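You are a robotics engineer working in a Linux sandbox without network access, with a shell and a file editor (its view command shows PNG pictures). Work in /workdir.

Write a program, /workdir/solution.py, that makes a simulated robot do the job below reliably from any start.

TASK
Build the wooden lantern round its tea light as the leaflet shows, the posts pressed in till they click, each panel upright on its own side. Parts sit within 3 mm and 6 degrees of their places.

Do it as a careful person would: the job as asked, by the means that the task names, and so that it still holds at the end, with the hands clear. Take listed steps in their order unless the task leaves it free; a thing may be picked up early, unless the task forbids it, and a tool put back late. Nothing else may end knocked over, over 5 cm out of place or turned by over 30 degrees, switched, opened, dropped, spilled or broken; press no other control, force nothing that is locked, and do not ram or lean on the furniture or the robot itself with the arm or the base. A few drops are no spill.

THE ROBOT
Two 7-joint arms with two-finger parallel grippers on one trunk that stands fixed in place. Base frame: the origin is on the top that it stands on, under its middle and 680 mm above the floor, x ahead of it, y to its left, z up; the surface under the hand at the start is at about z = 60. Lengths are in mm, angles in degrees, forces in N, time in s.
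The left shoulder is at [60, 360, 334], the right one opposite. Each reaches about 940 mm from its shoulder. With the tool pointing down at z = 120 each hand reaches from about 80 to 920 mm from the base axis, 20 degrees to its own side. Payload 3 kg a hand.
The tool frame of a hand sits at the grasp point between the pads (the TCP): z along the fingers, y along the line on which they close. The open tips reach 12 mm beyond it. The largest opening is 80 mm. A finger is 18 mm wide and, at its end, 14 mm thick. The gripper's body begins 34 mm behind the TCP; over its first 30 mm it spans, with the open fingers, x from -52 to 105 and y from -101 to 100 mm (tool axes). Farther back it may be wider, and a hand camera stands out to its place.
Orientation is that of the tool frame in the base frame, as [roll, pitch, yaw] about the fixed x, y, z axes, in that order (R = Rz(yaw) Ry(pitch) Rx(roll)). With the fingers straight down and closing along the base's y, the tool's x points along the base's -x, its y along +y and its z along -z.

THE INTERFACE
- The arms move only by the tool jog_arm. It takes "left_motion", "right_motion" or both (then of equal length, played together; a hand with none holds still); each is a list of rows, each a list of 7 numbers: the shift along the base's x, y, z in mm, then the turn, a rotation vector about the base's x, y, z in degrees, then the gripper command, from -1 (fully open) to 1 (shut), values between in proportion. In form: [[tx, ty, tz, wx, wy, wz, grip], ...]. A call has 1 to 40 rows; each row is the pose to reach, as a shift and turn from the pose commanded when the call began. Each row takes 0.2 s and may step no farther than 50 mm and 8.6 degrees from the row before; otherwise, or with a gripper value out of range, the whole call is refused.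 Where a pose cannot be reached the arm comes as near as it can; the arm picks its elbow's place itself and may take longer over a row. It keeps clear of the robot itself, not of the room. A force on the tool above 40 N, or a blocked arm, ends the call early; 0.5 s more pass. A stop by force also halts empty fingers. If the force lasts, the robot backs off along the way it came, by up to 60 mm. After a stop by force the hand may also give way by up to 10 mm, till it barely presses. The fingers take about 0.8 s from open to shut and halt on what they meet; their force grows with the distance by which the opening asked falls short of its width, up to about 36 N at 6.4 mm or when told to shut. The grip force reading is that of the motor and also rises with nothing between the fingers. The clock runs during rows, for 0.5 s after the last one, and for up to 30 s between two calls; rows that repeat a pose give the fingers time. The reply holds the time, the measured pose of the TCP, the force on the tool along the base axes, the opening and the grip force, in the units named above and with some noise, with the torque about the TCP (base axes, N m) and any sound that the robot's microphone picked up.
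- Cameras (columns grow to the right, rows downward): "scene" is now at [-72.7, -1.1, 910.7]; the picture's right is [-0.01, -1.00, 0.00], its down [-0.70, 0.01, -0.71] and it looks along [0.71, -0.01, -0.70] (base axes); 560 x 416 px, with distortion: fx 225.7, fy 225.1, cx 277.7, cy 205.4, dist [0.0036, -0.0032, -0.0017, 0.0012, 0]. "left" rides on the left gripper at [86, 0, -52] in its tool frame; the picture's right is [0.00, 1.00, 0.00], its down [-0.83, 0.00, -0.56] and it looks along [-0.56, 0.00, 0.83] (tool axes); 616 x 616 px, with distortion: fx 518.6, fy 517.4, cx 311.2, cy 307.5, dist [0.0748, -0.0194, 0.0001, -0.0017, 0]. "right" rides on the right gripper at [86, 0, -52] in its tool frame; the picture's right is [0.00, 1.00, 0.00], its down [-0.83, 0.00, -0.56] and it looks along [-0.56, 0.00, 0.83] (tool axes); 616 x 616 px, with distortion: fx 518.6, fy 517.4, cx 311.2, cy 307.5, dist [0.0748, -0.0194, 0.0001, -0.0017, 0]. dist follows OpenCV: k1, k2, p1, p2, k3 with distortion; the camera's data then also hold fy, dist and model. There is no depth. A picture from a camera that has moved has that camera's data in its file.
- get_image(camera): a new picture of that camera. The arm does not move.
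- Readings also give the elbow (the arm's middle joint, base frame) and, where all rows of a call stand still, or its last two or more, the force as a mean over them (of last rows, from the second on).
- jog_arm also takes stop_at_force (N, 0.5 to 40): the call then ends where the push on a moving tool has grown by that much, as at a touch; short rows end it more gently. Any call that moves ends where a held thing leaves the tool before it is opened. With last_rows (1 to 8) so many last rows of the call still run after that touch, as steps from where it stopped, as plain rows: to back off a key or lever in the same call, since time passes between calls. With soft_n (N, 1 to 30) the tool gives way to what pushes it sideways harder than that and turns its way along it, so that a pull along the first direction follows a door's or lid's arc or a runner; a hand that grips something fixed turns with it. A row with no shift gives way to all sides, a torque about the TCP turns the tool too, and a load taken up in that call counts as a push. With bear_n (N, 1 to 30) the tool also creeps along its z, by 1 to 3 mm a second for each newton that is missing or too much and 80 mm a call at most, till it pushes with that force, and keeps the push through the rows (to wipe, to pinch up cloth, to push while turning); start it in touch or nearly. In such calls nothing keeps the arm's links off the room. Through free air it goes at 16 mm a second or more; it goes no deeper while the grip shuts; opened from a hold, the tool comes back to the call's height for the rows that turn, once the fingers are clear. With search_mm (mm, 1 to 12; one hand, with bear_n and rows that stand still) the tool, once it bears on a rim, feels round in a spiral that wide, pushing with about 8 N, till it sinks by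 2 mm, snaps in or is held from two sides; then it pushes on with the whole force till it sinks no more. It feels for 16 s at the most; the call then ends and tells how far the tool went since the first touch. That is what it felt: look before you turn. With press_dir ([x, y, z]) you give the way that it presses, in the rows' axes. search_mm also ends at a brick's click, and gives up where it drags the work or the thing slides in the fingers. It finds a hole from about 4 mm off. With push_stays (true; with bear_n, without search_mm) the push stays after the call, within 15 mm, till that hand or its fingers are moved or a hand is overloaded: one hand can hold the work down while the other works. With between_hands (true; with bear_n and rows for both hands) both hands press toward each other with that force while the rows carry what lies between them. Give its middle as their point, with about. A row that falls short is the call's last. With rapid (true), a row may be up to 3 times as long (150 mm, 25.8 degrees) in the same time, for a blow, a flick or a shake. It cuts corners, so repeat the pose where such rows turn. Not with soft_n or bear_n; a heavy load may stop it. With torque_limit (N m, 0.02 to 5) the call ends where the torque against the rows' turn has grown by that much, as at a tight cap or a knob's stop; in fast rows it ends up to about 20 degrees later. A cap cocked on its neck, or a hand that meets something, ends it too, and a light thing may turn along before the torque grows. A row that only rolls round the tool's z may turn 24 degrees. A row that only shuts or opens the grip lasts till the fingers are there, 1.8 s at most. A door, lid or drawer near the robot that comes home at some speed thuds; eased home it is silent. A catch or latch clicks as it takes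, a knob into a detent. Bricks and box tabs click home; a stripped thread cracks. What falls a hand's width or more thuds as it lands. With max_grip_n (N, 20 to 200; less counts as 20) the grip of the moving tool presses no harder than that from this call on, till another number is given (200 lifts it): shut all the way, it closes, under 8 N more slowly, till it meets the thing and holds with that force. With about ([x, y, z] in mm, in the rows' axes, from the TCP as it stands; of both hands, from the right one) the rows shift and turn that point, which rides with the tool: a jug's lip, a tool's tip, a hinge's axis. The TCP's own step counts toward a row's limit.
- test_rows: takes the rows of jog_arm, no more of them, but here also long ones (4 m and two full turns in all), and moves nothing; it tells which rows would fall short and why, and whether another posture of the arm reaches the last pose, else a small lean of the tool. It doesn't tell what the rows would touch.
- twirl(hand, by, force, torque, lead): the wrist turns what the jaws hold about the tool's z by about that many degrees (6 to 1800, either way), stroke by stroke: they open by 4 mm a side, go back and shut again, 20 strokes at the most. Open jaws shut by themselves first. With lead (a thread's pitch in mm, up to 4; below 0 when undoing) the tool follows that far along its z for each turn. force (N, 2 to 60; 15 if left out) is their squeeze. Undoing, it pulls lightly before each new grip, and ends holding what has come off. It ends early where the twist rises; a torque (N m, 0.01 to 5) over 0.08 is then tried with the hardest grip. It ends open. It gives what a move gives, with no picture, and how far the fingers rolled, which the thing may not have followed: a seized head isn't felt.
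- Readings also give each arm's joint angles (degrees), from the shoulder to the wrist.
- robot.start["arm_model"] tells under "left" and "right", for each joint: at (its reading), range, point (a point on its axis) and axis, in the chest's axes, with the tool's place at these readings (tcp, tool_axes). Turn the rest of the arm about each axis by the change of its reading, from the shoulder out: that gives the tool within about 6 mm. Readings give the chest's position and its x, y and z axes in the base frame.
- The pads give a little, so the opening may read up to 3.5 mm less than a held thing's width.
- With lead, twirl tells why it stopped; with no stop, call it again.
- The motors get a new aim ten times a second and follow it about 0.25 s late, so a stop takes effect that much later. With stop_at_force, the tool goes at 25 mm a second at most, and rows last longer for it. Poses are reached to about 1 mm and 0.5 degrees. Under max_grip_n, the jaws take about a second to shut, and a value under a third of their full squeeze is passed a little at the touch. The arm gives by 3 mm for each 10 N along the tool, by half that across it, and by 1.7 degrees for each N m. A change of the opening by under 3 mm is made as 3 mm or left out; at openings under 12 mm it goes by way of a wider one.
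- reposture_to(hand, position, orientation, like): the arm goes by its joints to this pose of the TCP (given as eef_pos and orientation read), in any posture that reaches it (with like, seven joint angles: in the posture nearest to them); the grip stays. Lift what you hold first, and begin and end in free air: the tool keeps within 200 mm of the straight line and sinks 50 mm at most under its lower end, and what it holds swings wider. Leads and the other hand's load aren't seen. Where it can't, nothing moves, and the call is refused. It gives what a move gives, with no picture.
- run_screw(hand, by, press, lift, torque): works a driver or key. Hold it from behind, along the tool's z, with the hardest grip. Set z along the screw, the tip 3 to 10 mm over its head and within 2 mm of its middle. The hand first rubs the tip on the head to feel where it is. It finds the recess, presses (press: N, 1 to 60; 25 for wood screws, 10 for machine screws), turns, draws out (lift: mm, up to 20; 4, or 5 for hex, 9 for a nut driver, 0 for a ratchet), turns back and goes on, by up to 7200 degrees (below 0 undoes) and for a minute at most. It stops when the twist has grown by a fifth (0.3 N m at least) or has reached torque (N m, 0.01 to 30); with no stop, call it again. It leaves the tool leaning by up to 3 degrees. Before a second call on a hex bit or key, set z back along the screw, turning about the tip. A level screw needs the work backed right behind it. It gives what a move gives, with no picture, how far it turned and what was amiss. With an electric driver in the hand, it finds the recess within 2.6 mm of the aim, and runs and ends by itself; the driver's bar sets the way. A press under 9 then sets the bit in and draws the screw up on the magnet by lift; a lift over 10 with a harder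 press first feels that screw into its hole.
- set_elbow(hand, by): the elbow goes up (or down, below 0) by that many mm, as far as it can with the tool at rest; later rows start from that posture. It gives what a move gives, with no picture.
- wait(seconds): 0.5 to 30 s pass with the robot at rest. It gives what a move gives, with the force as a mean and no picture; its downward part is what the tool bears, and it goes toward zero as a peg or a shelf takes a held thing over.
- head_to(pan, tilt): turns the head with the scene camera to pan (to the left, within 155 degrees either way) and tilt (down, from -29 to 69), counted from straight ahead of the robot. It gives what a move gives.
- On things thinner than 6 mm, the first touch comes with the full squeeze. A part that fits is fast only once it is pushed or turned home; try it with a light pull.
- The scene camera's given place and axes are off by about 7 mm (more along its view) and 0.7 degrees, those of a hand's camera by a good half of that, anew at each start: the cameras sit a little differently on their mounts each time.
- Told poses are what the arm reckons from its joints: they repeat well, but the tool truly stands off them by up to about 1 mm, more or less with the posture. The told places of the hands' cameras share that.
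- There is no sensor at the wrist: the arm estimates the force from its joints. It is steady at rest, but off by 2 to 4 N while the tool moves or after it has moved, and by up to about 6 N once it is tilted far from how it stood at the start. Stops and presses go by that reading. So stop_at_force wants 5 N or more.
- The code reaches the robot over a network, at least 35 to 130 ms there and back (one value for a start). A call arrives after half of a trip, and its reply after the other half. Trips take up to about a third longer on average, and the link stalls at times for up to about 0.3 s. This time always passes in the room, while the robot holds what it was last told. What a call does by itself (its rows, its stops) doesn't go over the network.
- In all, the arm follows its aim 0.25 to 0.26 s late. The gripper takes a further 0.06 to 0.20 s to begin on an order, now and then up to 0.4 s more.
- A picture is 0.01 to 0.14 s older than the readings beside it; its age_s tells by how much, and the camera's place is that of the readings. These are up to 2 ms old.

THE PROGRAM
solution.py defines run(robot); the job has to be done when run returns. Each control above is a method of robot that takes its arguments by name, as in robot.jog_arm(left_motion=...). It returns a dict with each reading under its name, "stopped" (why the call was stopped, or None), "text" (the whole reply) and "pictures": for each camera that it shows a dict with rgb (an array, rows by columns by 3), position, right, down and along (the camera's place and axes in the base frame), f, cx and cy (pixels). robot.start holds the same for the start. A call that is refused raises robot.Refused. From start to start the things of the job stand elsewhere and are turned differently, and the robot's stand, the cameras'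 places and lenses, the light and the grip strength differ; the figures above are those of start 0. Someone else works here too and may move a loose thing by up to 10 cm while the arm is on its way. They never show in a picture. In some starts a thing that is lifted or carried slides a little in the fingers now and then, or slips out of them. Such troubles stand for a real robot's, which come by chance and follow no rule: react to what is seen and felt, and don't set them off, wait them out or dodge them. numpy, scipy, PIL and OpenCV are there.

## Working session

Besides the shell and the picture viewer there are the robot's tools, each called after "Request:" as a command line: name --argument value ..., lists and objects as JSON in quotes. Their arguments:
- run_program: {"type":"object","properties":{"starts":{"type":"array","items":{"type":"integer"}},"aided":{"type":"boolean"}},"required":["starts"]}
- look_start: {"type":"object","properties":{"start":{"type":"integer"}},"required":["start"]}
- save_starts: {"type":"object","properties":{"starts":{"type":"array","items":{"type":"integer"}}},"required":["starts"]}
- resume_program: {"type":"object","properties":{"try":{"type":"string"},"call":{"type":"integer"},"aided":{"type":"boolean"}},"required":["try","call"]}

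Start 0 reads:
t: 0.0
left_eef_pos: [506.0, 160.2, 349.2]
left_orientation: [-180.0, 0.0, 180.0]
left_ft_force: [0.0, 0.0, 0.0]
left_ft_torque: [0.0, 0.0, 0.0]
left_width: 80.1
left_finger_force: 0.1
left_joint angles: [16.8, -10.9, 7.0, 128.2, 1.5, 62.6, 23.0]
left_elbow: [77.1, 343.8, 660.0]
right_eef_pos: [523.3, -820.4, 299.5]
right_orientation: [180.0, 0.0, 179.9]
right_ft_force: [0.0, 0.0, 0.0]
right_ft_torque: [0.0, 0.0, 0.0]
right_width: 80.1
right_finger_force: 0.1
right_joint angles: [-70.6, 22.4, 29.9, 96.3, -12.1, 64.5, -37.2]
right_elbow: [161.1, -522.1, 599.0]
chest position: [-0.1, 0.1, 334.0]
chest axes: [[1.0, 0.0, 0.0], [0.0, 1.0, 0.0], [0.0, 0.0, 1.0]]
head pan, tilt: [-0.7, 44.7]
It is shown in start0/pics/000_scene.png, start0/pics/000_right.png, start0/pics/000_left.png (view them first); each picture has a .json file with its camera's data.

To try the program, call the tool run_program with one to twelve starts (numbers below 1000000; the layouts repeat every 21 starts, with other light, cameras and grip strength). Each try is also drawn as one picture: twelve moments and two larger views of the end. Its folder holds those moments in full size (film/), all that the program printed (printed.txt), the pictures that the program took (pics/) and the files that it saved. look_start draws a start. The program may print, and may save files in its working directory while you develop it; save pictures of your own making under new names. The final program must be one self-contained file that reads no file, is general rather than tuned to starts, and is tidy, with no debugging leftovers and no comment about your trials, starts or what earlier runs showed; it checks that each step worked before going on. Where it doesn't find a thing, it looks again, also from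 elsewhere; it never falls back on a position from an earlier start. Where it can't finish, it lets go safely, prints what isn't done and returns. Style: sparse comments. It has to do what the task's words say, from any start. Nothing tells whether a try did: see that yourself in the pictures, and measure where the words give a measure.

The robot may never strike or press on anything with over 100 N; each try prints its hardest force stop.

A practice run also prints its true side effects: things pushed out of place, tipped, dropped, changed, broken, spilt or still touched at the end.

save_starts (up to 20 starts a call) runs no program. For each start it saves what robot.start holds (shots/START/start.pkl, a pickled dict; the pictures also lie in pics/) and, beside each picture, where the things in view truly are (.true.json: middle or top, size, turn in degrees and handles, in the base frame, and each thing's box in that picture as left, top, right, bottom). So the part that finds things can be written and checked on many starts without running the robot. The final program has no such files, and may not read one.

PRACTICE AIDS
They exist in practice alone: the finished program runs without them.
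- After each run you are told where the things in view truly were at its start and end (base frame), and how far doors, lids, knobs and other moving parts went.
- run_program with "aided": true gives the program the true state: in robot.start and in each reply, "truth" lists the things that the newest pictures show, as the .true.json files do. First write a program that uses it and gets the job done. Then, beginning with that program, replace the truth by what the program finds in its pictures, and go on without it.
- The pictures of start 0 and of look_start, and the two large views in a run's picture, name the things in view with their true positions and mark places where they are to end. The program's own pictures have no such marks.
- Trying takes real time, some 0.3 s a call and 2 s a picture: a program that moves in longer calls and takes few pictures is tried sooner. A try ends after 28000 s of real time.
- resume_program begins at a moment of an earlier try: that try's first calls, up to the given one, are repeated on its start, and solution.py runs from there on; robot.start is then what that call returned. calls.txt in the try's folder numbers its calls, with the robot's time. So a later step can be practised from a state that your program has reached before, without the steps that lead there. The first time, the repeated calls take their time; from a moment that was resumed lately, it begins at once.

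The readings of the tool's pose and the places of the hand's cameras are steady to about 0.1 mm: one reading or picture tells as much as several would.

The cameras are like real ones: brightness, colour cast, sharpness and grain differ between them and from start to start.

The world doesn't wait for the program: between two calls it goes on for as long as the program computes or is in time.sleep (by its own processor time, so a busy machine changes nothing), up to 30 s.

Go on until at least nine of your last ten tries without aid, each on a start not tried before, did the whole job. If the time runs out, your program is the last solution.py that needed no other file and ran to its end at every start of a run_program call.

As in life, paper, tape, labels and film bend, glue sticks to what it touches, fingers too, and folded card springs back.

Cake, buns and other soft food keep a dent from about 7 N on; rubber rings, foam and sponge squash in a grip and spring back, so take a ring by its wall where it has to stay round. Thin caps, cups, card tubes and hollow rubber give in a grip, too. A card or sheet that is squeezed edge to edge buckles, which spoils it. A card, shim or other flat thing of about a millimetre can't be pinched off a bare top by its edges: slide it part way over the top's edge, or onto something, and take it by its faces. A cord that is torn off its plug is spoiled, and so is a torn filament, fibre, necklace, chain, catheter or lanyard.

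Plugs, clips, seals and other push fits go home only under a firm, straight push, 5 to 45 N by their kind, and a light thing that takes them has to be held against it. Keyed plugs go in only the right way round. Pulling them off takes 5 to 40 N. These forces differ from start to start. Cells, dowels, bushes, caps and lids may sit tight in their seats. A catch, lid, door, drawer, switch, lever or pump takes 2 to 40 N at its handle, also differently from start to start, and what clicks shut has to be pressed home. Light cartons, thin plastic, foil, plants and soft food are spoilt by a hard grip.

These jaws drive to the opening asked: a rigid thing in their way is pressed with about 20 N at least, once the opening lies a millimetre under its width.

```bash
cd /workdir; ls -laR . | head -50; cat start0/pics/*.json; nproc; free -g; python3 -V; pip list 2>/dev/null
```

```text
.:
total 16
drwxr-xr-x  4 agent agent 4096 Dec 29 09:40 .
drwxr-xr-x 22 root  root  4096 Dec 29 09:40 ..
drwxr-xr-x  2 agent agent 4096 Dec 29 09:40 pics
drwxr-xr-x  3 agent agent 4096 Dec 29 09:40 start0

./pics:
total 8
drwxr-xr-x 2 agent agent 4096 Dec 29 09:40 .
drwxr-xr-x 4 agent agent 4096 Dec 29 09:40 ..

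./start0:
total 12
drwxr-xr-x 3 agent agent 4096 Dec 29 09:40 .
drwxr-xr-x 4 agent agent 4096 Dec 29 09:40 ..
drwxr-xr-x 2 agent agent 4096 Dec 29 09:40 pics

./start0/pics:
total 1332
drwxr-xr-x 2 agent agent   4096 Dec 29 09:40 .
drwxr-xr-x 3 agent agent   4096 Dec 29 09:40 ..
-rw-r--r-- 1 agent agent    272 Jan  1  1970 000_left.json
-rw-r--r-- 1 agent agent 449869 Jan  1  1970 000_left.png
-rw-r--r-- 1 agent agent    273 Jan  1  1970 000_right.json
-rw-r--r-- 1 agent agent 526341 Jan  1  1970 000_right.png
-rw-r--r-- 1 agent agent    274 Jan  1  1970 000_scene.json
-rw-r--r-- 1 agent agent 360908 Jan  1  1970 000_scene.png
{"position": [419.9, 160.2, 401.0], "right": [-0.0004, 1.0, -0.0002], "down": [0.8266, 0.0004, 0.5628], "along": [0.5628, 0.0001, -0.8266], "f": 518.6, "cx": 311.2, "cy": 307.5, "fy": 517.4, "dist": [0.0748, -0.0194, 0.0001, -0.0017, 0], "model": "radial", "age_s": 0.121}{"position": [435.6, -820.4, 352.4], "right": [0.0013, 1.0, -0.0003], "down": [0.8266, -0.0009, 0.5627], "along": [0.5627, -0.001, -0.8266], "f": 518.6, "cx": 311.2, "cy": 307.5, "fy": 517.4, "dist": [0.0748, -0.0194, 0.0001, -0.0017, 0], "model": "radial", "age_s": 0.139}{"position": [-72.7, -1.1, 910.7], "right": [-0.0126, -0.9999, 0.0], "down": [-0.7037, 0.0088, -0.7105], "along": [0.7104, -0.0089, -0.7037], "f": 225.7, "cx": 277.7, "cy": 205.4, "fy": 225.1, "dist": [0.0036, -0.0032, -0.0017, 0.0012, 0], "model": "radial", "age_s": 0.131}2
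               total        used        free      shared  buff/cache   available
Mem:               3           0           3           0           0           3
Swap:              0           0           0
Python 3.13.15
```

View /workdir/start0/pics/000_scene.png

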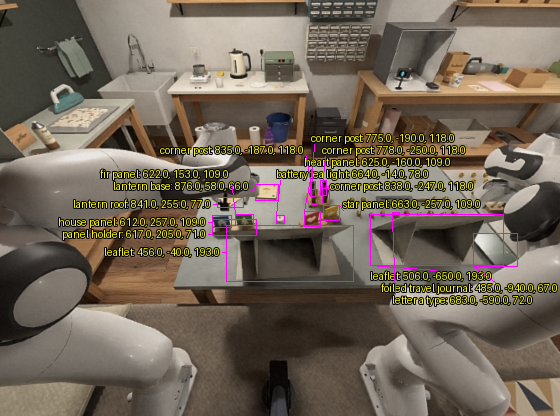

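View /workdir/start0/pics/000_left.png

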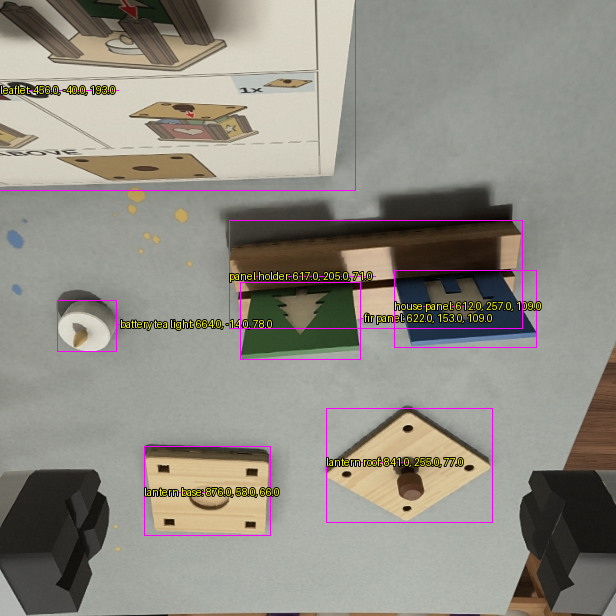

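View /workdir/start0/pics/000_right.png

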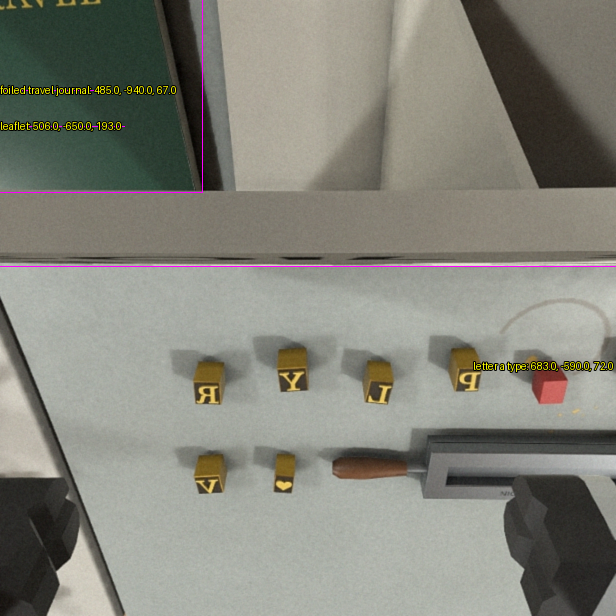

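Request:
save_starts --starts '[0,1,2,3,4,5,6,7,8,9,10,11,12,13,14,15,16,17,18,19]'

```text
shots/0: start.pkl, pics/000_scene.true.json, pics/000_right.true.json, pics/000_left.true.json
shots/1: start.pkl, pics/000_scene.true.json, pics/000_right.true.json, pics/000_left.true.json
shots/2: start.pkl, pics/000_scene.true.json, pics/000_right.true.json, pics/000_left.true.json
shots/3: start.pkl, pics/000_scene.true.json, pics/000_right.true.json, pics/000_left.true.json
shots/4: start.pkl, pics/000_scene.true.json, pics/000_right.true.json, pics/000_left.true.json
shots/5: start.pkl, pics/000_scene.true.json, pics/000_right.true.json, pics/000_left.true.json
shots/6: start.pkl, pics/000_scene.true.json, pics/000_right.true.json, pics/000_left.true.json
shots/7: start.pkl, pics/000_scene.true.json, pics/000_right.true.json, pics/000_left.true.json
shots/8: start.pkl, pics/000_scene.true.json, pics/000_right.true.json, pics/000_left.true.json
shots/9: start.pkl, pics/000_scene.true.json, pics/000_right.true.json, pics/000_left.true.json
shots/10: start.pkl, pics/000_scene.true.json, pics/000_right.true.json, pics/000_left.true.json
shots/11: start.pkl, pics/000_scene.true.json, pics/000_right.true.json, pics/000_left.true.json
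shots/12: start.pkl, pics/000_scene.true.json, pics/000_right.true.json, pics/000_left.true.json
shots/13: start.pkl, pics/000_scene.true.json, pics/000_right.true.json, pics/000_left.true.json
shots/14: start.pkl, pics/000_scene.true.json, pics/000_right.true.json, pics/000_left.true.json
shots/15: start.pkl, pics/000_scene.true.json, pics/000_right.true.json, pics/000_left.true.json
shots/16: start.pkl, pics/000_scene.true.json, pics/000_right.true.json, pics/000_left.true.json
shots/17: start.pkl, pics/000_scene.true.json, pics/000_right.true.json, pics/000_left.true.json
shots/18: start.pkl, pics/000_scene.true.json, pics/000_right.true.json, pics/000_left.true.json
shots/19: start.pkl, pics/000_scene.true.json, pics/000_right.true.json, pics/000_left.true.json
```

Request:
look_start --start 1

```text
t: 0.0
left_eef_pos: [597.3, 199.5, 325.2]
left_orientation: [180.0, -0.1, 180.0]
left_ft_force: [0.0, 0.0, 0.0]
left_ft_torque: [0.0, 0.0, 0.0]
left_width: 80.0
left_finger_force: 0.2
left_joint angles: [12.4, 2.6, 4.2, 116.3, -0.2, 61.1, 16.7]
left_elbow: [152.9, 333.0, 645.9]
right_eef_pos: [637.7, -271.9, 272.8]
right_orientation: [-180.0, 0.0, 179.9]
right_ft_force: [0.0, 0.0, 0.0]
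right_ft_torque: [0.0, 0.0, 0.0]
right_width: 80.0
right_finger_force: 0.0
right_joint angles: [6.1, 9.7, 2.7, 115.2, -0.5, 55.1, 9.1]
right_elbow: [193.1, -342.0, 632.0]
chest position: [0.0, -0.1, 333.7]
chest axes: [[1.0, -0.0004, 0.0], [0.0004, 1.0, 0.0], [0.0, 0.0, 1.0]]
head pan, tilt: [3.1, 67.5]
pictures: runs/002_start1/pics/000_scene.png, runs/002_start1/pics/000_right.png, runs/002_start1/pics/000_left.png
```

```bash
cd /workdir; ls shots/0 shots/0/pics; for c in scene left right; do cat shots/0/pics/000_$c.true.json; echo; done; python3 -c "
import pickle
d=pickle.load(open('shots/0/start.pkl','rb'))
for k,v in d.items():
    if k=='pictures':
        for c,p in v.items(): print(c,{a:(b if a!='rgb' else b.shape) for a,b in p.items()})
    else: print(k,v)
"
```

```text
shots/0:
pics
start.pkl

shots/0/pics:
000_left.json
000_left.png
000_left.true.json
000_right.json
000_right.png
000_right.true.json
000_scene.json
000_scene.png
000_scene.true.json
{"time_s": 0.0, "things": [{"name": "lantern base", "centre": [876.0, 58.0, 66.0], "size": [116.0, 116.0, 12.0], "yaw": 86.0, "tilt": 0, "foot_top_z": [60.0, 72.0], "box": [255, 184, 278, 200]}, {"name": "battery tea light", "centre": [664.0, -14.0, 78.0], "size": [38.0, 38.0, 36.0], "yaw": 26.0, "tilt": 0, "foot_top_z": [60.0, 96.0], "box": [276, 215, 284, 223]}, {"name": "fir panel", "centre": [622.0, 153.0, 109.0], "size": [73.0, 4.0, 89.0], "yaw": 96.0, "tilt": 0, "foot_top_z": [64.0, 153.0], "box": [235, 214, 253, 225]}, {"name": "house panel", "centre": [612.0, 257.0, 109.0], "size": [73.0, 4.0, 89.0], "yaw": 96.0, "tilt": 0, "foot_top_z": [64.0, 153.0], "box": [212, 215, 231, 227]}, {"name": "star panel", "centre": [663.0, -257.0, 109.0], "size": [73.0, 4.0, 89.0], "yaw": 111.0, "tilt": 0, "foot_top_z": [64.0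, 153.0], "box": [323, 205, 339, 220]}, {"name": "heart panel", "centre": [625.0, -160.0, 109.0], "size": [73.0, 4.0, 89.0], "yaw": 111.0, "tilt": 0, "foot_top_z": [64.0, 153.0], "box": [304, 211, 320, 226]}, {"name": "lantern roof", "centre": [841.0, 255.0, 77.0], "size": [116.0, 116.0, 34.0], "yaw": -40.0, "tilt": 0, "foot_top_z": [60.0, 94.0], "box": [217, 197, 243, 207]}, {"name": "corner post", "centre": [838.0, -247.0, 118.0], "size": [18.0, 18.0, 106.0], "yaw": 93.0, "tilt": 0, "foot_top_z": [65.0, 171.0], "box": [320, 180, 326, 195]}, {"name": "corner post", "centre": [778.0, -250.0, 118.0], "size": [18.0, 18.0, 106.0], "yaw": 93.0, "tilt": 0, "foot_top_z": [65.0, 171.0], "box": [322, 188, 329, 203]}, {"name": "corner post", "centre": [835.0, -187.0, 118.0], "size": [18.0, 18.0, 106.0], "yaw": 93.0, "tilt": 0, "foot_top_z": [65.0, 171.0], "box": [310, 181, 315, 196]}, {"name": "corner post", "centre": [775.0, -190.0, 118.0], "size": [18.0, 18.0, 106.0], "yaw": 93.0, "tilt": 0, "foot_top_z": [65.0, 171.0], "box": [311, 189, 317, 204]}, {"name": "leaflet", "centre": [506.0, -650.0, 193.0], "size": [420.0, 193.0, 265.0], "yaw": 90.0, "tilt": 0, "foot_top_z": [60.0, 325.0], "box": [370, 214, 503, 265]}, {"name": "foiled travel journal", "centre": [485.0, -940.0, 67.0], "size": [110.0, 160.0, 14.0], "yaw": 94.0, "tilt": 0, "foot_top_z": [60.0, 74.0], "box": [473, 233, 517, 266]}, {"name": "leaflet", "centre": [456.0, -40.0, 193.0], "size": [420.0, 193.0, 265.0], "yaw": 93.0, "tilt": 0, "foot_top_z": [60.0, 325.0], "box": [226, 225, 353, 281]}, {"name": "panel holder", "centre": [617.0, 205.0, 71.0], "size": [200.0, 60.0, 22.0], "yaw": 96.0, "tilt": 0, "foot_top_z": [60.0, 82.0], "box": [212, 219, 256, 235]}, {"name": "letter a type", "centre": [683.0, -590.0, 72.0], "size":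 [20.0, 22.0, 23.0], "yaw": 99.0, "tilt": 0, "foot_top_z": [60.0, 83.0], "box": [392, 212, 399, 219]}]}
{"time_s": 0.0, "things": [{"name": "lantern base", "centre": [876.0, 58.0, 66.0], "size": [116.0, 116.0, 12.0], "yaw": 86.0, "tilt": 0, "foot_top_z": [60.0, 72.0], "box": [144, 446, 270, 535]}, {"name": "battery tea light", "centre": [664.0, -14.0, 78.0], "size": [38.0, 38.0, 36.0], "yaw": 26.0, "tilt": 0, "foot_top_z": [60.0, 96.0], "box": [57, 300, 116, 351]}, {"name": "fir panel", "centre": [622.0, 153.0, 109.0], "size": [73.0, 4.0, 89.0], "yaw": 96.0, "tilt": 0, "foot_top_z": [64.0, 153.0], "box": [240, 282, 360, 359]}, {"name": "house panel", "centre": [612.0, 257.0, 109.0], "size": [73.0, 4.0, 89.0], "yaw": 96.0, "tilt": 0, "foot_top_z": [64.0, 153.0], "box": [394, 270, 536, 347]}, {"name": "star panel", "centre": [663.0, -257.0, 109.0], "size": [73.0, 4.0, 89.0], "yaw": 111.0, "tilt": 0, "foot_top_z": [64.0, 153.0]}, {"name": "heart panel", "centre": [625.0, -160.0, 109.0], "size": [73.0, 4.0, 89.0], "yaw": 111.0, "tilt": 0, "foot_top_z": [64.0, 153.0]}, {"name": "lantern roof", "centre": [841.0, 255.0, 77.0], "size": [116.0, 116.0, 34.0], "yaw": -40.0, "tilt": 0, "foot_top_z": [60.0, 94.0], "box": [326, 408, 492, 522]}, {"name": "corner post", "centre": [838.0, -247.0, 118.0], "size": [18.0, 18.0, 106.0], "yaw": 93.0, "tilt": 0, "foot_top_z": [65.0, 171.0]}, {"name": "corner post", "centre": [778.0, -250.0, 118.0], "size": [18.0, 18.0, 106.0], "yaw": 93.0, "tilt": 0, "foot_top_z": [65.0, 171.0]}, {"name": "corner post", "centre": [835.0, -187.0, 118.0], "size": [18.0, 18.0, 106.0], "yaw": 93.0, "tilt": 0, "foot_top_z": [65.0, 171.0]}, {"name": "corner post", "centre": [775.0, -190.0, 118.0], "size": [18.0, 18.0, 106.0], "yaw": 93.0, "tilt": 0, "foot_top_z": [65.0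, 171.0]}, {"name": "leaflet", "centre": [506.0, -650.0, 193.0], "size": [420.0, 193.0, 265.0], "yaw": 90.0, "tilt": 0, "foot_top_z": [60.0, 325.0]}, {"name": "foiled travel journal", "centre": [485.0, -940.0, 67.0], "size": [110.0, 160.0, 14.0], "yaw": 94.0, "tilt": 0, "foot_top_z": [60.0, 74.0]}, {"name": "leaflet", "centre": [456.0, -40.0, 193.0], "size": [420.0, 193.0, 265.0], "yaw": 93.0, "tilt": 0, "foot_top_z": [60.0, 325.0], "box": [-8, -11, 355, 190]}, {"name": "panel holder", "centre": [617.0, 205.0, 71.0], "size": [200.0, 60.0, 22.0], "yaw": 96.0, "tilt": 0, "foot_top_z": [60.0, 82.0], "box": [229, 220, 522, 328]}, {"name": "letter a type", "centre": [683.0, -590.0, 72.0], "size": [20.0, 22.0, 23.0], "yaw": 99.0, "tilt": 0, "foot_top_z": [60.0, 83.0]}]}
{"time_s": 0.0, "things": [{"name": "lantern base", "centre": [876.0, 58.0, 66.0], "size": [116.0, 116.0, 12.0], "yaw": 86.0, "tilt": 0, "foot_top_z": [60.0, 72.0]}, {"name": "battery tea light", "centre": [664.0, -14.0, 78.0], "size": [38.0, 38.0, 36.0], "yaw": 26.0, "tilt": 0, "foot_top_z": [60.0, 96.0]}, {"name": "fir panel", "centre": [622.0, 153.0, 109.0], "size": [73.0, 4.0, 89.0], "yaw": 96.0, "tilt": 0, "foot_top_z": [64.0, 153.0]}, {"name": "house panel", "centre": [612.0, 257.0, 109.0], "size": [73.0, 4.0, 89.0], "yaw": 96.0, "tilt": 0, "foot_top_z": [64.0, 153.0]}, {"name": "star panel", "centre": [663.0, -257.0, 109.0], "size": [73.0, 4.0, 89.0], "yaw": 111.0, "tilt": 0, "foot_top_z": [64.0, 153.0]}, {"name": "heart panel", "centre": [625.0, -160.0, 109.0], "size": [73.0, 4.0, 89.0], "yaw": 111.0, "tilt": 0, "foot_top_z": [64.0, 153.0]}, {"name": "lantern roof", "centre": [841.0, 255.0, 77.0], "size": [116.0, 116.0, 34.0], "yaw": -40.0, "tilt": 0, "foot_top_z": [60.0, 94.0]}, {"name": "corner post",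 "centre": [838.0, -247.0, 118.0], "size": [18.0, 18.0, 106.0], "yaw": 93.0, "tilt": 0, "foot_top_z": [65.0, 171.0]}, {"name": "corner post", "centre": [778.0, -250.0, 118.0], "size": [18.0, 18.0, 106.0], "yaw": 93.0, "tilt": 0, "foot_top_z": [65.0, 171.0]}, {"name": "corner post", "centre": [835.0, -187.0, 118.0], "size": [18.0, 18.0, 106.0], "yaw": 93.0, "tilt": 0, "foot_top_z": [65.0, 171.0]}, {"name": "corner post", "centre": [775.0, -190.0, 118.0], "size": [18.0, 18.0, 106.0], "yaw": 93.0, "tilt": 0, "foot_top_z": [65.0, 171.0]}, {"name": "leaflet", "centre": [506.0, -650.0, 193.0], "size": [420.0, 193.0, 265.0], "yaw": 90.0, "tilt": 0, "foot_top_z": [60.0, 325.0], "box": [-8, -11, 628, 266]}, {"name": "foiled travel journal", "centre": [485.0, -940.0, 67.0], "size": [110.0, 160.0, 14.0], "yaw": 94.0, "tilt": 0, "foot_top_z": [60.0, 74.0], "box": [-8, -11, 202, 192]}, {"name": "leaflet", "centre": [456.0, -40.0, 193.0], "size": [420.0, 193.0, 265.0], "yaw": 93.0, "tilt": 0, "foot_top_z": [60.0, 325.0]}, {"name": "panel holder", "centre": [617.0, 205.0, 71.0], "size": [200.0, 60.0, 22.0], "yaw": 96.0, "tilt": 0, "foot_top_z": [60.0, 82.0]}, {"name": "letter a type", "centre": [683.0, -590.0, 72.0], "size": [20.0, 22.0, 23.0], "yaw": 99.0, "tilt": 0, "foot_top_z": [60.0, 83.0], "box": [616, 350, 623, 383]}]}
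stopped None
text t: 0.0
left_eef_pos: [506.0, 160.2, 349.2]
left_orientation: [-180.0, 0.0, 180.0]
left_ft_force: [0.0, 0.0, 0.0]
left_ft_torque: [0.0, 0.0, 0.0]
left_width: 80.1
left_finger_force: 0.1
left_joint angles: [16.8, -10.9, 7.0, 128.2, 1.5, 62.6, 23.0]
left_elbow: [77.1, 343.8, 660.0]
right_eef_pos: [523.3, -820.4, 299.5]
right_orientation: [180.0, 0.0, 179.9]
right_ft_force: [0.0, 0.0, 0.0]
right_ft_torque: [0.0, 0.0, 0.0]
right_width: 80.1
right_finger_force: 0.1
right_joint angles: [-70.6, 22.4, 29.9, 96.3, -12.1, 64.5, -37.2]
right_elbow: [161.1, -522.1, 599.0]
chest position: [-0.1, 0.1, 334.0]
chest axes: [[1.0, 0.0, 0.0], [0.0, 1.0, 0.0], [0.0, 0.0, 1.0]]
head pan, tilt: [-0.7, 44.7]
t 0.0
left_eef_pos [506.0, 160.2, 349.2]
left_orientation [-180.0, 0.0, 180.0]
left_ft_force [0.0, 0.0, 0.0]
left_ft_torque [0.0, 0.0, 0.0]
left_width 80.1
left_finger_force 0.1
left_joint angles [16.8, -10.9, 7.0, 128.2, 1.5, 62.6, 23.0]
left_elbow [77.1, 343.8, 660.0]
right_eef_pos [523.3, -820.4, 299.5]
right_orientation [180.0, 0.0, 179.9]
right_ft_force [0.0, 0.0, 0.0]
right_ft_torque [0.0, 0.0, 0.0]
right_width 80.1
right_finger_force 0.1
right_joint angles [-70.6, 22.4, 29.9, 96.3, -12.1, 64.5, -37.2]
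right_elbow [161.1, -522.1, 599.0]
chest position [-0.1, 0.1, 334.0]
chest axes [[1.0, 0.0, 0.0], [0.0, 1.0, 0.0], [0.0, 0.0, 1.0]]
head pan, tilt [-0.7, 44.7]
scene {'position': array([-72.7,  -1.1, 910.7]), 'right': array([-0.0126, -0.9999,  0.    ]), 'down': array([-0.7037,  0.0088, -0.7105]), 'along': array([ 0.7104, -0.0089, -0.7037]), 'f': 225.7, 'cx': 277.7, 'cy': 205.4, 'fy': 225.1, 'dist': array([ 0.0036, -0.0032, -0.0017,  0.0012,  0.    ]), 'model': 'radial', 'age_s': 0.131, 'rgb': (416, 560, 3)}
right {'position': array([ 435.6, -820.4,  352.4]), 'right': array([ 1.3e-03,  1.0e+00, -3.0e-04]), 'down': array([ 0.8266, -0.0009,  0.5627]), 'along': array([ 0.5627, -0.001 , -0.8266]), 'f': 518.6, 'cx': 311.2, 'cy': 307.5, 'fy': 517.4, 'dist': array([ 0.0748, -0.0194,  0.0001, -0.0017,  0.    ]), 'model': 'radial', 'age_s': 0.139, 'rgb': (616, 616, 3)}
left {'position': array([419.9, 160.2, 401. ]), 'right': array([-4.e-04,  1.e+00, -2.e-04]), 'down': array([8.266e-01, 4.000e-04, 5.628e-01]), 'along': array([ 5.628e-01,  1.000e-04, -8.266e-01]), 'f': 518.6, 'cx': 311.2, 'cy': 307.5, 'fy': 517.4, 'dist': array([ 0.0748, -0.0194,  0.0001, -0.0017,  0.    ]), 'model': 'radial', 'age_s': 0.121, 'rgb': (616, 616, 3)}
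arm_model {'left': {'at': [16.78, -10.87, 7.0, 128.24, 1.47, 62.56, 22.97], 'range': [[-164.0, 164.0], [-99.0, 99.0], [-164.0, 164.0], [6.0, 174.0], [-164.0, 164.0], [-33.0, 179.0], [-209.0, 119.0]], 'point': [[60.0, 360.0, 0.0], [60.0, 360.0, 0.0], [3.0, 377.2, 310.4], [77.1, 344.4, 325.8], [425.0, 194.5, 222.0], [425.0, 194.5, 222.0], [506.0, 160.2, 115.0]], 'axis': [[0.0, 0.0, -1.0], [0.2887, 0.9574, 0.0], [0.1805, -0.0544, -0.9821], [0.4012, 0.9157, 0.023], [-0.8171, 0.3464, 0.4609], [0.3904, 0.9206, 0.0002], [0.0, -0.0002, 1.0]], 'slides': [False, False, False, False, False, False, False], 'tcp': [506.0, 160.2, 15.0], 'tool_axes': [[-1.0, 0.0001, 0.0], [0.0001, 1.0, 0.0002], [0.0, 0.0002, -1.0]]}, 'right': {'at': [-70.62, 22.37, 29.91, 96.34, -12.12, 64.54, -37.23], 'range': [[-164.0, 164.0], [-99.0, 99.0], [-164.0, 164.0], [6.0, 174.0], [-164.0, 164.0], [-33.0, 179.0], [-209.0, 119.0]], 'point': [[60.0, -360.0, 0.0], [60.0, -360.0, 0.0], [99.9, -473.4, 292.3], [160.7, -522.2, 265.1], [453.4, -767.2, 172.8], [453.4, -767.2, 172.8], [523.4, -820.5, 65.8]], 'axis': [[0.0, 0.0, 1.0], [0.9433, 0.3319, 0.0], [0.1263, -0.359, 0.9248], [0.6646, 0.7227, 0.1898], [0.718, -0.5474, -0.4299], [0.6064, 0.7952, 0.0001], [0.0, 0.0002, -1.0]], 'slides': [False, False, False, False, False, False, False], 'tcp': [523.4, -820.5, -34.2], 'tool_axes': [[-1.0, 0.0017, 0.0], [0.0017, 1.0, 0.0002], [0.0, 0.0002, -1.0]]}}
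```

View /workdir/runs/002_start1/pics/000_scene.png

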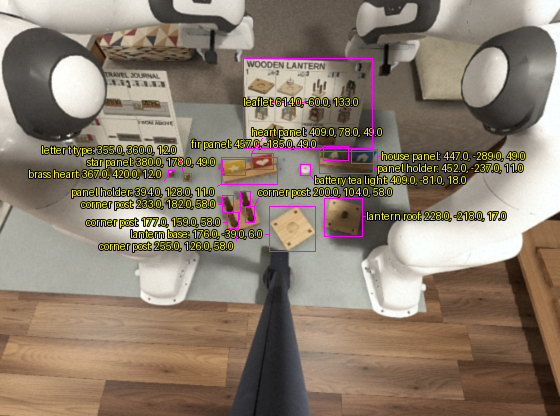

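View /workdir/runs/002_start1/pics/000_left.png

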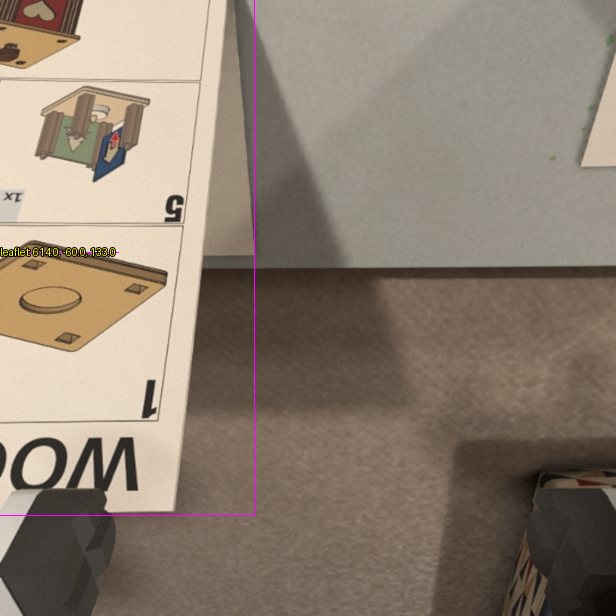

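View /workdir/runs/002_start1/pics/000_right.png

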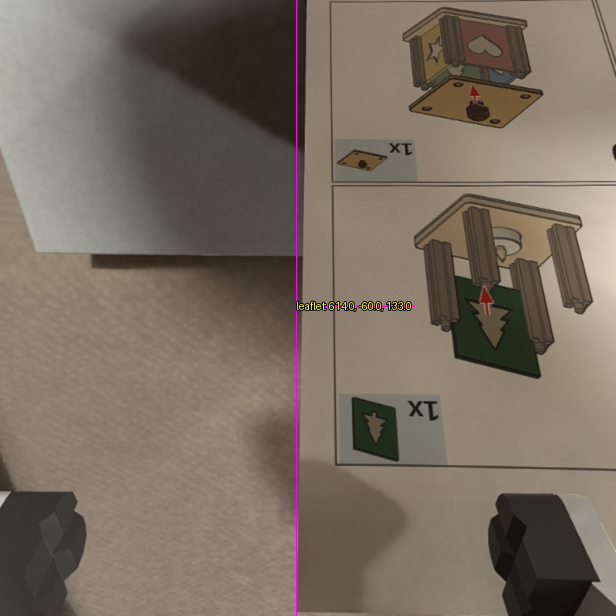

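Request:
save_starts --starts '[20,21,22,23,24,25,26,27,28,29,30,31,32,33,34,35,36,37,38,39]'

```text
shots/20: start.pkl, pics/000_scene.true.json, pics/000_right.true.json, pics/000_left.true.json
shots/21: start.pkl, pics/000_scene.true.json, pics/000_right.true.json, pics/000_left.true.json
shots/22: start.pkl, pics/000_scene.true.json, pics/000_right.true.json, pics/000_left.true.json
shots/23: start.pkl, pics/000_scene.true.json, pics/000_right.true.json, pics/000_left.true.json
shots/24: start.pkl, pics/000_scene.true.json, pics/000_right.true.json, pics/000_left.true.json
shots/25: start.pkl, pics/000_scene.true.json, pics/000_right.true.json, pics/000_left.true.json
shots/26: start.pkl, pics/000_scene.true.json, pics/000_right.true.json, pics/000_left.true.json
shots/27: start.pkl, pics/000_scene.true.json, pics/000_right.true.json, pics/000_left.true.json
shots/28: start.pkl, pics/000_scene.true.json, pics/000_right.true.json, pics/000_left.true.json
shots/29: start.pkl, pics/000_scene.true.json, pics/000_right.true.json, pics/000_left.true.json
shots/30: start.pkl, pics/000_scene.true.json, pics/000_right.true.json, pics/000_left.true.json
shots/31: start.pkl, pics/000_scene.true.json, pics/000_right.true.json, pics/000_left.true.json
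shots/32: start.pkl, pics/000_scene.true.json, pics/000_right.true.json, pics/000_left.true.json
shots/33: start.pkl, pics/000_scene.true.json, pics/000_right.true.json, pics/000_left.true.json
shots/34: start.pkl, pics/000_scene.true.json, pics/000_right.true.json, pics/000_left.true.json
shots/35: start.pkl, pics/000_scene.true.json, pics/000_right.true.json, pics/000_left.true.json
shots/36: start.pkl, pics/000_scene.true.json, pics/000_right.true.json, pics/000_left.true.json
shots/37: start.pkl, pics/000_scene.true.json, pics/000_right.true.json, pics/000_left.true.json
shots/38: start.pkl, pics/000_scene.true.json, pics/000_right.true.json, pics/000_left.true.json
shots/39: start.pkl, pics/000_scene.true.json, pics/000_right.true.json, pics/000_left.true.json
```

```bash
cd /workdir; cat > tab.py <<'E'
import json,pickle,sys
for s in map(int,sys.argv[1:]):
    d=pickle.load(open(f'shots/{s}/start.pkl','rb'))
    T=json.load(open(f'shots/{s}/pics/000_scene.true.json'))['things']
    print('==',s,'L',d['left_eef_pos'],'R',d['right_eef_pos'],'head',d['head pan, tilt'],'cam',d['pictures']['scene']['position'],'f',d['pictures']['scene']['f'], d['pictures']['left']['f'])
    print('   '+'; '.join(f"{t['name'].replace('lantern ','').replace('corner ','').replace('battery ','')} {int(t['centre'][0])},{int(t['centre'][1])},{int(t['foot_top_z'][0])} y{int(t['yaw'])}" for t in T))
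E
python3 tab.py $(seq 0 21)
```

```text
== 0 L [506.0, 160.2, 349.2] R [523.3, -820.4, 299.5] head [-0.7, 44.7] cam [-72.7  -1.1 910.7] f 225.7 518.6
   base 876,58,60 y86; tea light 664,-14,60 y26; fir panel 622,153,64 y96; house panel 612,257,64 y96; star panel 663,-257,64 y111; heart panel 625,-160,64 y111; roof 841,255,60 y-40; post 838,-247,65 y93; post 778,-250,65 y93; post 835,-187,65 y93; post 775,-190,65 y93; leaflet 506,-650,60 y90; foiled travel journal 485,-940,60 y94; leaflet 456,-40,60 y93; panel holder 617,205,60 y96; letter a type 683,-590,60 y99
== 1 L [597.3, 199.5, 325.2] R [637.7, -271.9, 272.8] head [3.1, 67.5] cam [-99.3   3.3 880.9] f 262.5 518.6
   base 176,-39,0 y126; tea light 409,-81,0 y-34; fir panel 457,-185,4 y-95; house panel 447,-289,4 y-95; star panel 380,178,4 y-74; heart panel 409,78,4 y-74; roof 228,-218,0 y-103; post 177,159,5 y-68; post 233,182,5 y-68; post 200,104,5 y-68; post 255,126,5 y-68; leaflet 614,-60,0 y-90; panel holder 452,-237,0 y-95; panel holder 394,128,0 y-74; letter t type 355,360,0 y-97; brass heart 367,420,0 y-86
== 2 L [594.2, 216.5, 402.1] R [566.4, -271.1, 379.1] head [14.6, 55.6] cam [-86.4  19.2 895.1] f 249.2 518.6
   base 776,89,60 y-64; tea light 641,2,60 y-134; fir panel 624,174,64 y98; house panel 610,278,64 y98; star panel 601,-218,64 y87; heart panel 607,-114,64 y87; roof 832,257,60 y-157; post 802,-242,65 y103; post 744,-255,65 y103; post 789,-183,65 y103; post 730,-197,65 y103; panel holder 604,-166,60 y87; panel holder 617,226,60 y98; letter t type 695,-410,60 y83; leaflet 436,10,60 y90; post holder 766,-219,60 y103
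== 3 L [474.2, 281.2, 282.3] R [617.2, -262.1, 332.8] head [-10.4, 65.5] cam [-97.6 -11.5 883. ] f 251.4 518.6
   base 197,-19,0 y-132; tea light 402,-55,0 y-21; fir panel 423,-222,4 y-122; house panel 367,-310,4 y-122; star panel 367,234,4 y-83; heart panel 379,131,4 y-83; roof 218,-228,0 y-103; post 166,205,5 y-101; post 225,194,5 y-101; post 155,146,5 y-101; post 214,135,5 y-101; panel holder 373,183,0 y-83; letter t type 355,360,0 y-97; leaflet 609,-70,0 y-90; brass heart 367,420,0 y-86; letter e type 255,350,0 y-81
== 4 L [585.7, 253.3, 289.3] R [645.8, -229.5, 305.1] head [-7.6, 65.3] cam [-96.9  -8.4 883.3] f 242.5 518.6
   base 253,-35,0 y78; tea light 445,-28,0 y-86; fir panel 387,-196,4 y-106; house panel 358,-296,4 y-106; star panel 367,225,4 y-78; heart panel 389,124,4 y-78; roof 182,-210,0 y165; post 211,183,5 y-82; post 270,191,5 y-82; post 219,124,5 y-82; post 278,132,5 y-82; leaflet 594,-69,0 y-85; panel holder 378,174,0 y-78; letter t type 355,360,0 y-97; brass heart 367,420,0 y-86; panel holder 372,-246,0 y-106
== 5 L [565.6, 191.1, 299.6] R [535.6, -317.7, 339.4] head [-10.2, 64.4] cam [-96.  -11.5 884.3] f 266.5 518.6
   base 308,-84,0 y84; tea light 437,-86,0 y117; fir panel 438,-237,4 y-102; house panel 416,-339,4 y-102; star panel 450,139,4 y-91; heart panel 449,35,4 y-91; roof 162,-208,0 y91; post 261,93,5 y-70; post 318,113,5 y-70; post 282,36,5 y-70; post 339,57,5 y-70; panel holder 450,87,0 y-91; panel holder 427,-288,0 y-102; leaflet 604,-79,0 y-88; letter t type 355,360,0 y-97; post holder 300,75,0 y-70
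== 6 L [544.0, 239.3, 239.1] R [568.8, -229.4, 285.1] head [-7.2, 64.7] cam [-95.9  -8.1 884. ] f 296.9 518.6
   base 291,-85,0 y-44; tea light 416,-6,0 y-106; fir panel 423,-249,4 y-94; house panel 416,-353,4 y-94; star panel 341,224,4 y-84; heart panel 352,120,4 y-84; roof 259,-265,0 y-110; post 131,176,5 y-80; post 190,186,5 y-80; post 141,117,5 y-80; post 200,127,5 y-80; leaflet 592,-143,0 y-88; panel holder 346,172,0 y-84; panel holder 419,-301,0 y-94; letter t type 355,360,0 y-97; brass heart 367,420,0 y-86
== 7 L [597.6, 276.6, 335.3] R [537.6, -299.8, 307.7] head [-1.9, 64.8] cam [-95.5  -2.2 883.9] f 238.8 518.6
   base 242,-59,0 y45; tea light 461,-47,0 y-107; fir panel 431,-227,4 y-111; house panel 394,-324,4 y-111; star panel 395,168,4 y-67; heart panel 436,73,4 y-67; roof 250,-256,0 y-43; post 230,202,5 y-91; post 290,201,5 y-91; post 229,142,5 y-91; post 289,141,5 y-91; panel holder 413,-276,0 y-111; leaflet 614,-60,0 y-90; panel holder 416,121,0 y-67; letter t type 355,360,0 y-97; leaflet 544,600,0 y-90
== 8 L [536.3, 193.2, 309.7] R [522.4, -257.5, 285.7] head [-12.2, 65.1] cam [-97.4 -13.5 883.5] f 280.7 518.6
   base 206,-33,0 y-35; tea light 251,-377,0 y43; fir panel 429,-195,4 y-90; house panel 429,-299,4 y-90; star panel 415,243,4 y-92; heart panel 412,139,4 y-92; roof 212,-220,0 y132; post 250,155,5 y-79; post 309,166,5 y-79; post 262,96,5 y-79; post 321,108,5 y-79; panel holder 429,-247,0 y-90; leaflet 591,-29,0 y-94; panel holder 413,191,0 y-92; letter t type 355,360,0 y-97; post holder 285,131,0 y-79
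== 9 L [516.1, 229.1, 253.0] R [491.0, -165.6, 317.8] head [-4.4, 58.7] cam [-87.9  -5.5 891.1] f 221.1 518.6
   base 235,-38,0 y94; tea light 390,-72,0 y71; fir panel 435,-213,4 y-90; house panel 435,-317,4 y-90; star panel 406,246,4 y-91; heart panel 404,142,4 y-91; roof 195,-225,0 y81; post 230,184,5 y-54; post 278,220,5 y-54; post 265,136,5 y-54; post 314,172,5 y-54; leaflet 606,-181,0 y-89; panel holder 405,194,0 y-91; letter t type 355,360,0 y-97; panel holder 435,-265,0 y-90; brass heart 367,420,0 y-86
== 10 L [549.9, 104.6, 261.6] R [577.0, -318.8, 308.8] head [-5.9, 63.3] cam [-93.9  -6.8 885.5] f 246.5 518.6
   base 200,-96,0 y-47; tea light 568,-330,0 y-103; fir panel 411,-226,4 y-91; house panel 409,-330,4 y-91; star panel 366,190,4 y-84; heart panel 377,86,4 y-84; roof 274,-354,0 y67; post 203,194,5 y-93; post 263,191,5 y-93; post 200,134,5 y-93; post 259,131,5 y-93; leaflet 592,-26,0 y-95; panel holder 371,138,0 y-84; panel holder 410,-278,0 y-91; letter t type 355,360,0 y-97; post holder 231,162,0 y-93
== 11 L [563.2, 331.1, 297.5] R [666.9, -203.7, 345.7] head [-14.6, 54.6] cam [-85.2 -19.5 896.5] f 244.1 518.6
   base 254,-21,0 y-117; tea light 440,-18,0 y-92; fir panel 416,-154,4 y-75; house panel 442,-254,4 y-75; star panel 418,225,4 y-76; heart panel 443,124,4 y-76; roof 276,-285,0 y67; post 218,183,5 y-56; post 268,216,5 y-56; post 251,133,5 y-56; post 301,166,5 y-56; leaflet 604,-117,0 y-88; leaflet 544,600,0 y-90; panel holder 430,175,0 y-76; letter t type 355,360,0 y-97; brass heart 367,420,0 y-86
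== 12 L [632.7, 137.9, 304.8] R [488.8, -249.7, 274.9] head [-7.1, 64.3] cam [-94.9  -8.1 883.2] f 275.9 518.6
   base 269,-97,0 y19; tea light 436,-100,0 y-171; fir panel 419,-192,4 y-81; house panel 435,-295,4 y-81; star panel 368,196,4 y-60; heart panel 420,106,4 y-60; roof 265,-317,0 y-121; post 166,178,5 y-92; post 226,176,5 y-92; post 163,118,5 y-92; post 223,116,5 y-92; panel holder 427,-243,0 y-81; leaflet 614,-60,0 y-90; panel holder 394,151,0 y-60
== 13 L [615.6, 211.3, 317.4] R [500.0, -268.5, 336.3] head [-14.5, 65.2] cam [-98.  -16.1 882.9] f 239.9 518.6
   base 171,-4,0 y-178; tea light 293,-83,0 y10; fir panel 441,-253,4 y-92; house panel 438,-357,4 y-92; star panel 411,118,4 y-117; heart panel 363,26,4 y-117; roof 215,-214,0 y123; post 198,214,5 y-95; post 258,209,5 y-95; post 193,154,5 y-95; post 253,149,5 y-95; leaflet 590,-9,0 y-91; panel holder 440,-305,0 y-92; panel holder 387,72,0 y-117; letter t type 355,360,0 y-97; brass heart 367,420,0 y-86
== 14 L [633.3, 224.1, 238.3] R [441.3, -282.6, 252.6] head [-14.5, 65.6] cam [-98.7 -15.8 882.9] f 302.3 518.6
   base 338,-58,0 y176; tea light 130,-29,0 y-132; fir panel 445,-196,4 y-90; house panel 445,-300,4 y-90; star panel 379,193,4 y-111; heart panel 342,95,4 y-111; roof 232,-268,0 y-25; post 132,121,5 y-74; post 189,137,5 y-74; post 148,63,5 y-74; post 206,79,5 y-74; panel holder 445,-248,0 y-90; leaflet 594,-88,0 y-91; panel holder 360,144,0 y-111; letter t type 355,360,0 y-97; brass heart 367,420,0 y-86
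== 15 L [676.2, 157.4, 342.7] R [596.9, -284.7, 346.0] head [-0.9, 45.1] cam [-73.   -1.3 910.1] f 236.1 518.6
   base 859,-31,60 y79; tea light 725,-9,60 y-178; fir panel 638,79,64 y95; house panel 628,182,64 y95; star panel 669,-223,64 y105; heart panel 642,-122,64 y105; roof 814,223,60 y179; post 844,-232,65 y91; post 784,-234,65 y91; post 842,-172,65 y91; post 782,-174,65 y91; panel holder 633,131,60 y95; panel holder 656,-172,60 y105; letter t type 695,-410,60 y83; leaflet 461,8,60 y89; brass heart 683,-470,60 y94
== 16 L [537.4, 260.0, 301.1] R [516.0, -167.2, 302.6] head [-10.2, 66.5] cam [-99.  -11.  881.9] f 226.7 518.6
   base 149,-5,0 y-127; tea light 221,-365,0 y-21; fir panel 443,-127,4 y-93; house panel 437,-231,4 y-93; star panel 378,141,4 y-100; heart panel 361,38,4 y-100; roof 199,-209,0 y7; post 204,203,5 y-87; post 264,207,5 y-87; post 207,143,5 y-87; post 267,147,5 y-87; leaflet 596,-1,0 y-89; panel holder 440,-179,0 y-93; letter t type 355,360,0 y-97; brass heart 367,420,0 y-86; panel holder 369,90,0 y-100
== 17 L [508.2, 272.7, 359.7] R [536.6, -206.0, 384.6] head [3.3, 44.6] cam [-72.7   5.1 910.9] f 272.0 518.6
   base 856,55,60 y142; tea light 644,31,60 y56; fir panel 631,144,64 y86; house panel 638,248,64 y86; star panel 632,-233,64 y91; heart panel 630,-129,64 y91; roof 835,289,60 y-99; post 787,-173,65 y106; post 730,-191,65 y106; post 770,-116,65 y106; post 713,-133,65 y106; panel holder 634,196,60 y86; panel holder 631,-181,60 y91; leaflet 469,12,60 y93; post holder 750,-153,60 y106; letter t type 695,-410,60 y83
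== 18 L [677.7, 112.4, 312.0] R [457.8, -333.2, 273.9] head [-8.1, 66.5] cam [-98.5  -8.7 882. ] f 289.2 518.6
   base 155,-144,0 y25; tea light 194,-7,0 y120; fir panel 419,-231,4 y-96; house panel 408,-334,4 y-96; star panel 399,94,4 y-119; heart panel 348,3,4 y-119; roof 271,-325,0 y-22; post 190,203,5 y-127; post 238,167,5 y-127; post 154,155,5 y-127; post 202,119,5 y-127; panel holder 414,-282,0 y-96; leaflet 592,-119,0 y-86; panel holder 374,49,0 y-119
== 19 L [506.9, 146.5, 325.6] R [605.0, -308.1, 339.5] head [-6.5, 65.0] cam [-96.2  -7.3 883.7] f 260.0 518.6
   base 196,-96,0 y-61; tea light 367,-149,0 y1; fir panel 435,-257,4 y-88; house panel 439,-361,4 y-88; star panel 371,215,4 y-75; heart panel 399,114,4 y-75; roof 281,-273,0 y-47; post 136,120,5 y-53; post 184,156,5 y-53; post 173,72,5 y-53; post 220,109,5 y-53; leaflet 600,-51,0 y-87; panel holder 385,164,0 y-75; panel holder 437,-309,0 y-88; letter t type 355,360,0 y-97; brass heart 367,420,0 y-86
== 20 L [538.5, 194.2, 339.8] R [355.7, -658.1, 357.5] head [6.2, 45.7] cam [-74.1   9.3 909.3] f 250.0 518.6
   base 851,-40,60 y44; tea light 815,112,60 y-16; fir panel 635,216,64 y101; house panel 615,318,64 y101; star panel 602,-190,64 y89; heart panel 604,-86,64 y89; roof 831,254,60 y157; post 782,-239,65 y86; post 722,-235,65 y86; post 787,-179,65 y86; post 727,-175,65 y86; leaflet 506,-650,60 y90; leaflet 448,30,60 y93; panel holder 625,267,60 y101; foiled travel journal 485,-940,60 y94; panel holder 603,-138,60 y89
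== 21 L [552.1, 184.0, 389.5] R [642.5, -247.4, 376.9] head [-3.0, 45.2] cam [-73.2  -4.5 909.9] f 264.2 518.6
   base 876,58,60 y86; tea light 664,-14,60 y26; fir panel 622,153,64 y96; house panel 612,257,64 y96; star panel 663,-257,64 y111; heart panel 625,-160,64 y111; roof 841,255,60 y-40; post 838,-247,65 y93; post 778,-250,65 y93; post 835,-187,65 y93; post 775,-190,65 y93; panel holder 644,-209,60 y111; panel holder 617,205,60 y96; leaflet 456,-40,60 y93; post holder 806,-218,60 y93; letter t type 695,-410,60 y83
```

```bash
cd /workdir; cat > mont.py <<'E'
import pickle,sys,cv2,numpy as np
def mont(ims,cols,out,scale=1):
    ims=[cv2.resize(i,None,fx=scale,fy=scale,interpolation=cv2.INTER_CUBIC if scale>1 else cv2.INTER_AREA) for i in ims]
    h=max(i.shape[0] for i in ims);w=max(i.shape[1] for i in ims)
    rows=(len(ims)+cols-1)//cols
    M=np.zeros((rows*h,cols*w,3),np.uint8)
    for k,i in enumerate(ims):
        M[k//cols*h:k//cols*h+i.shape[0],k%cols*w:k%cols*w+i.shape[1]]=i
    cv2.imwrite(out,M[...,::-1])
if __name__=='__main__':
    cam=sys.argv[1]; ims=[]
    for s in sys.argv[3:]:
        d=pickle.load(open(f'shots/{s}/start.pkl','rb'))
        i=d['pictures'][cam]['rgb'].copy(); cv2.putText(i,s,(5,25),0,0.9,(255,255,0),2); ims.append(i)
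    mont(ims,3,sys.argv[2])
E
mkdir -p v; python3 mont.py scene v/a.png 2 3 4 5 6 7 8 9 10;  python3 mont.py scene v/b.png 11 12 13 14 15 16 17 18 20; python3 tab.py 22 23 | cut -c1-400
```

```text
== 22 L [495.3, 247.9, 298.2] R [474.5, -215.8, 275.7] head [-6.7, 64.7] cam [-96.   -7.5 883.9] f 294.3 518.6
   base 176,-39,0 y126; tea light 409,-81,0 y-34; fir panel 457,-185,4 y-95; house panel 447,-289,4 y-95; star panel 380,178,4 y-74; heart panel 409,78,4 y-74; roof 228,-218,0 y-103; post 177,159,5 y-68; post 233,182,5 y-68; post 200,104,5 y-68; post 255,126,5 y-68; panel holder 452,-237,0 y-95; leaflet 614,-60,0 y-90; panel holder 394,128,0 y-74; letter t type 355,360,0 y-97; brass heart 367,420,
== 23 L [565.8, 179.3, 380.0] R [532.6, -810.6, 354.3] head [-10.8, 53.7] cam [-83.1 -14.7 897.7] f 266.6 518.6
   base 776,89,60 y-64; tea light 641,2,60 y-134; fir panel 624,174,64 y98; house panel 610,278,64 y98; star panel 601,-218,64 y87; heart panel 607,-114,64 y87; roof 832,257,60 y-157; post 802,-242,65 y103; post 744,-255,65 y103; post 789,-183,65 y103; post 730,-197,65 y103; leaflet 506,-650,60 y90; leaflet 436,10,60 y90; panel holder 617,226,60 y98; foiled travel journal 485,-940,60 y94; letter a
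```

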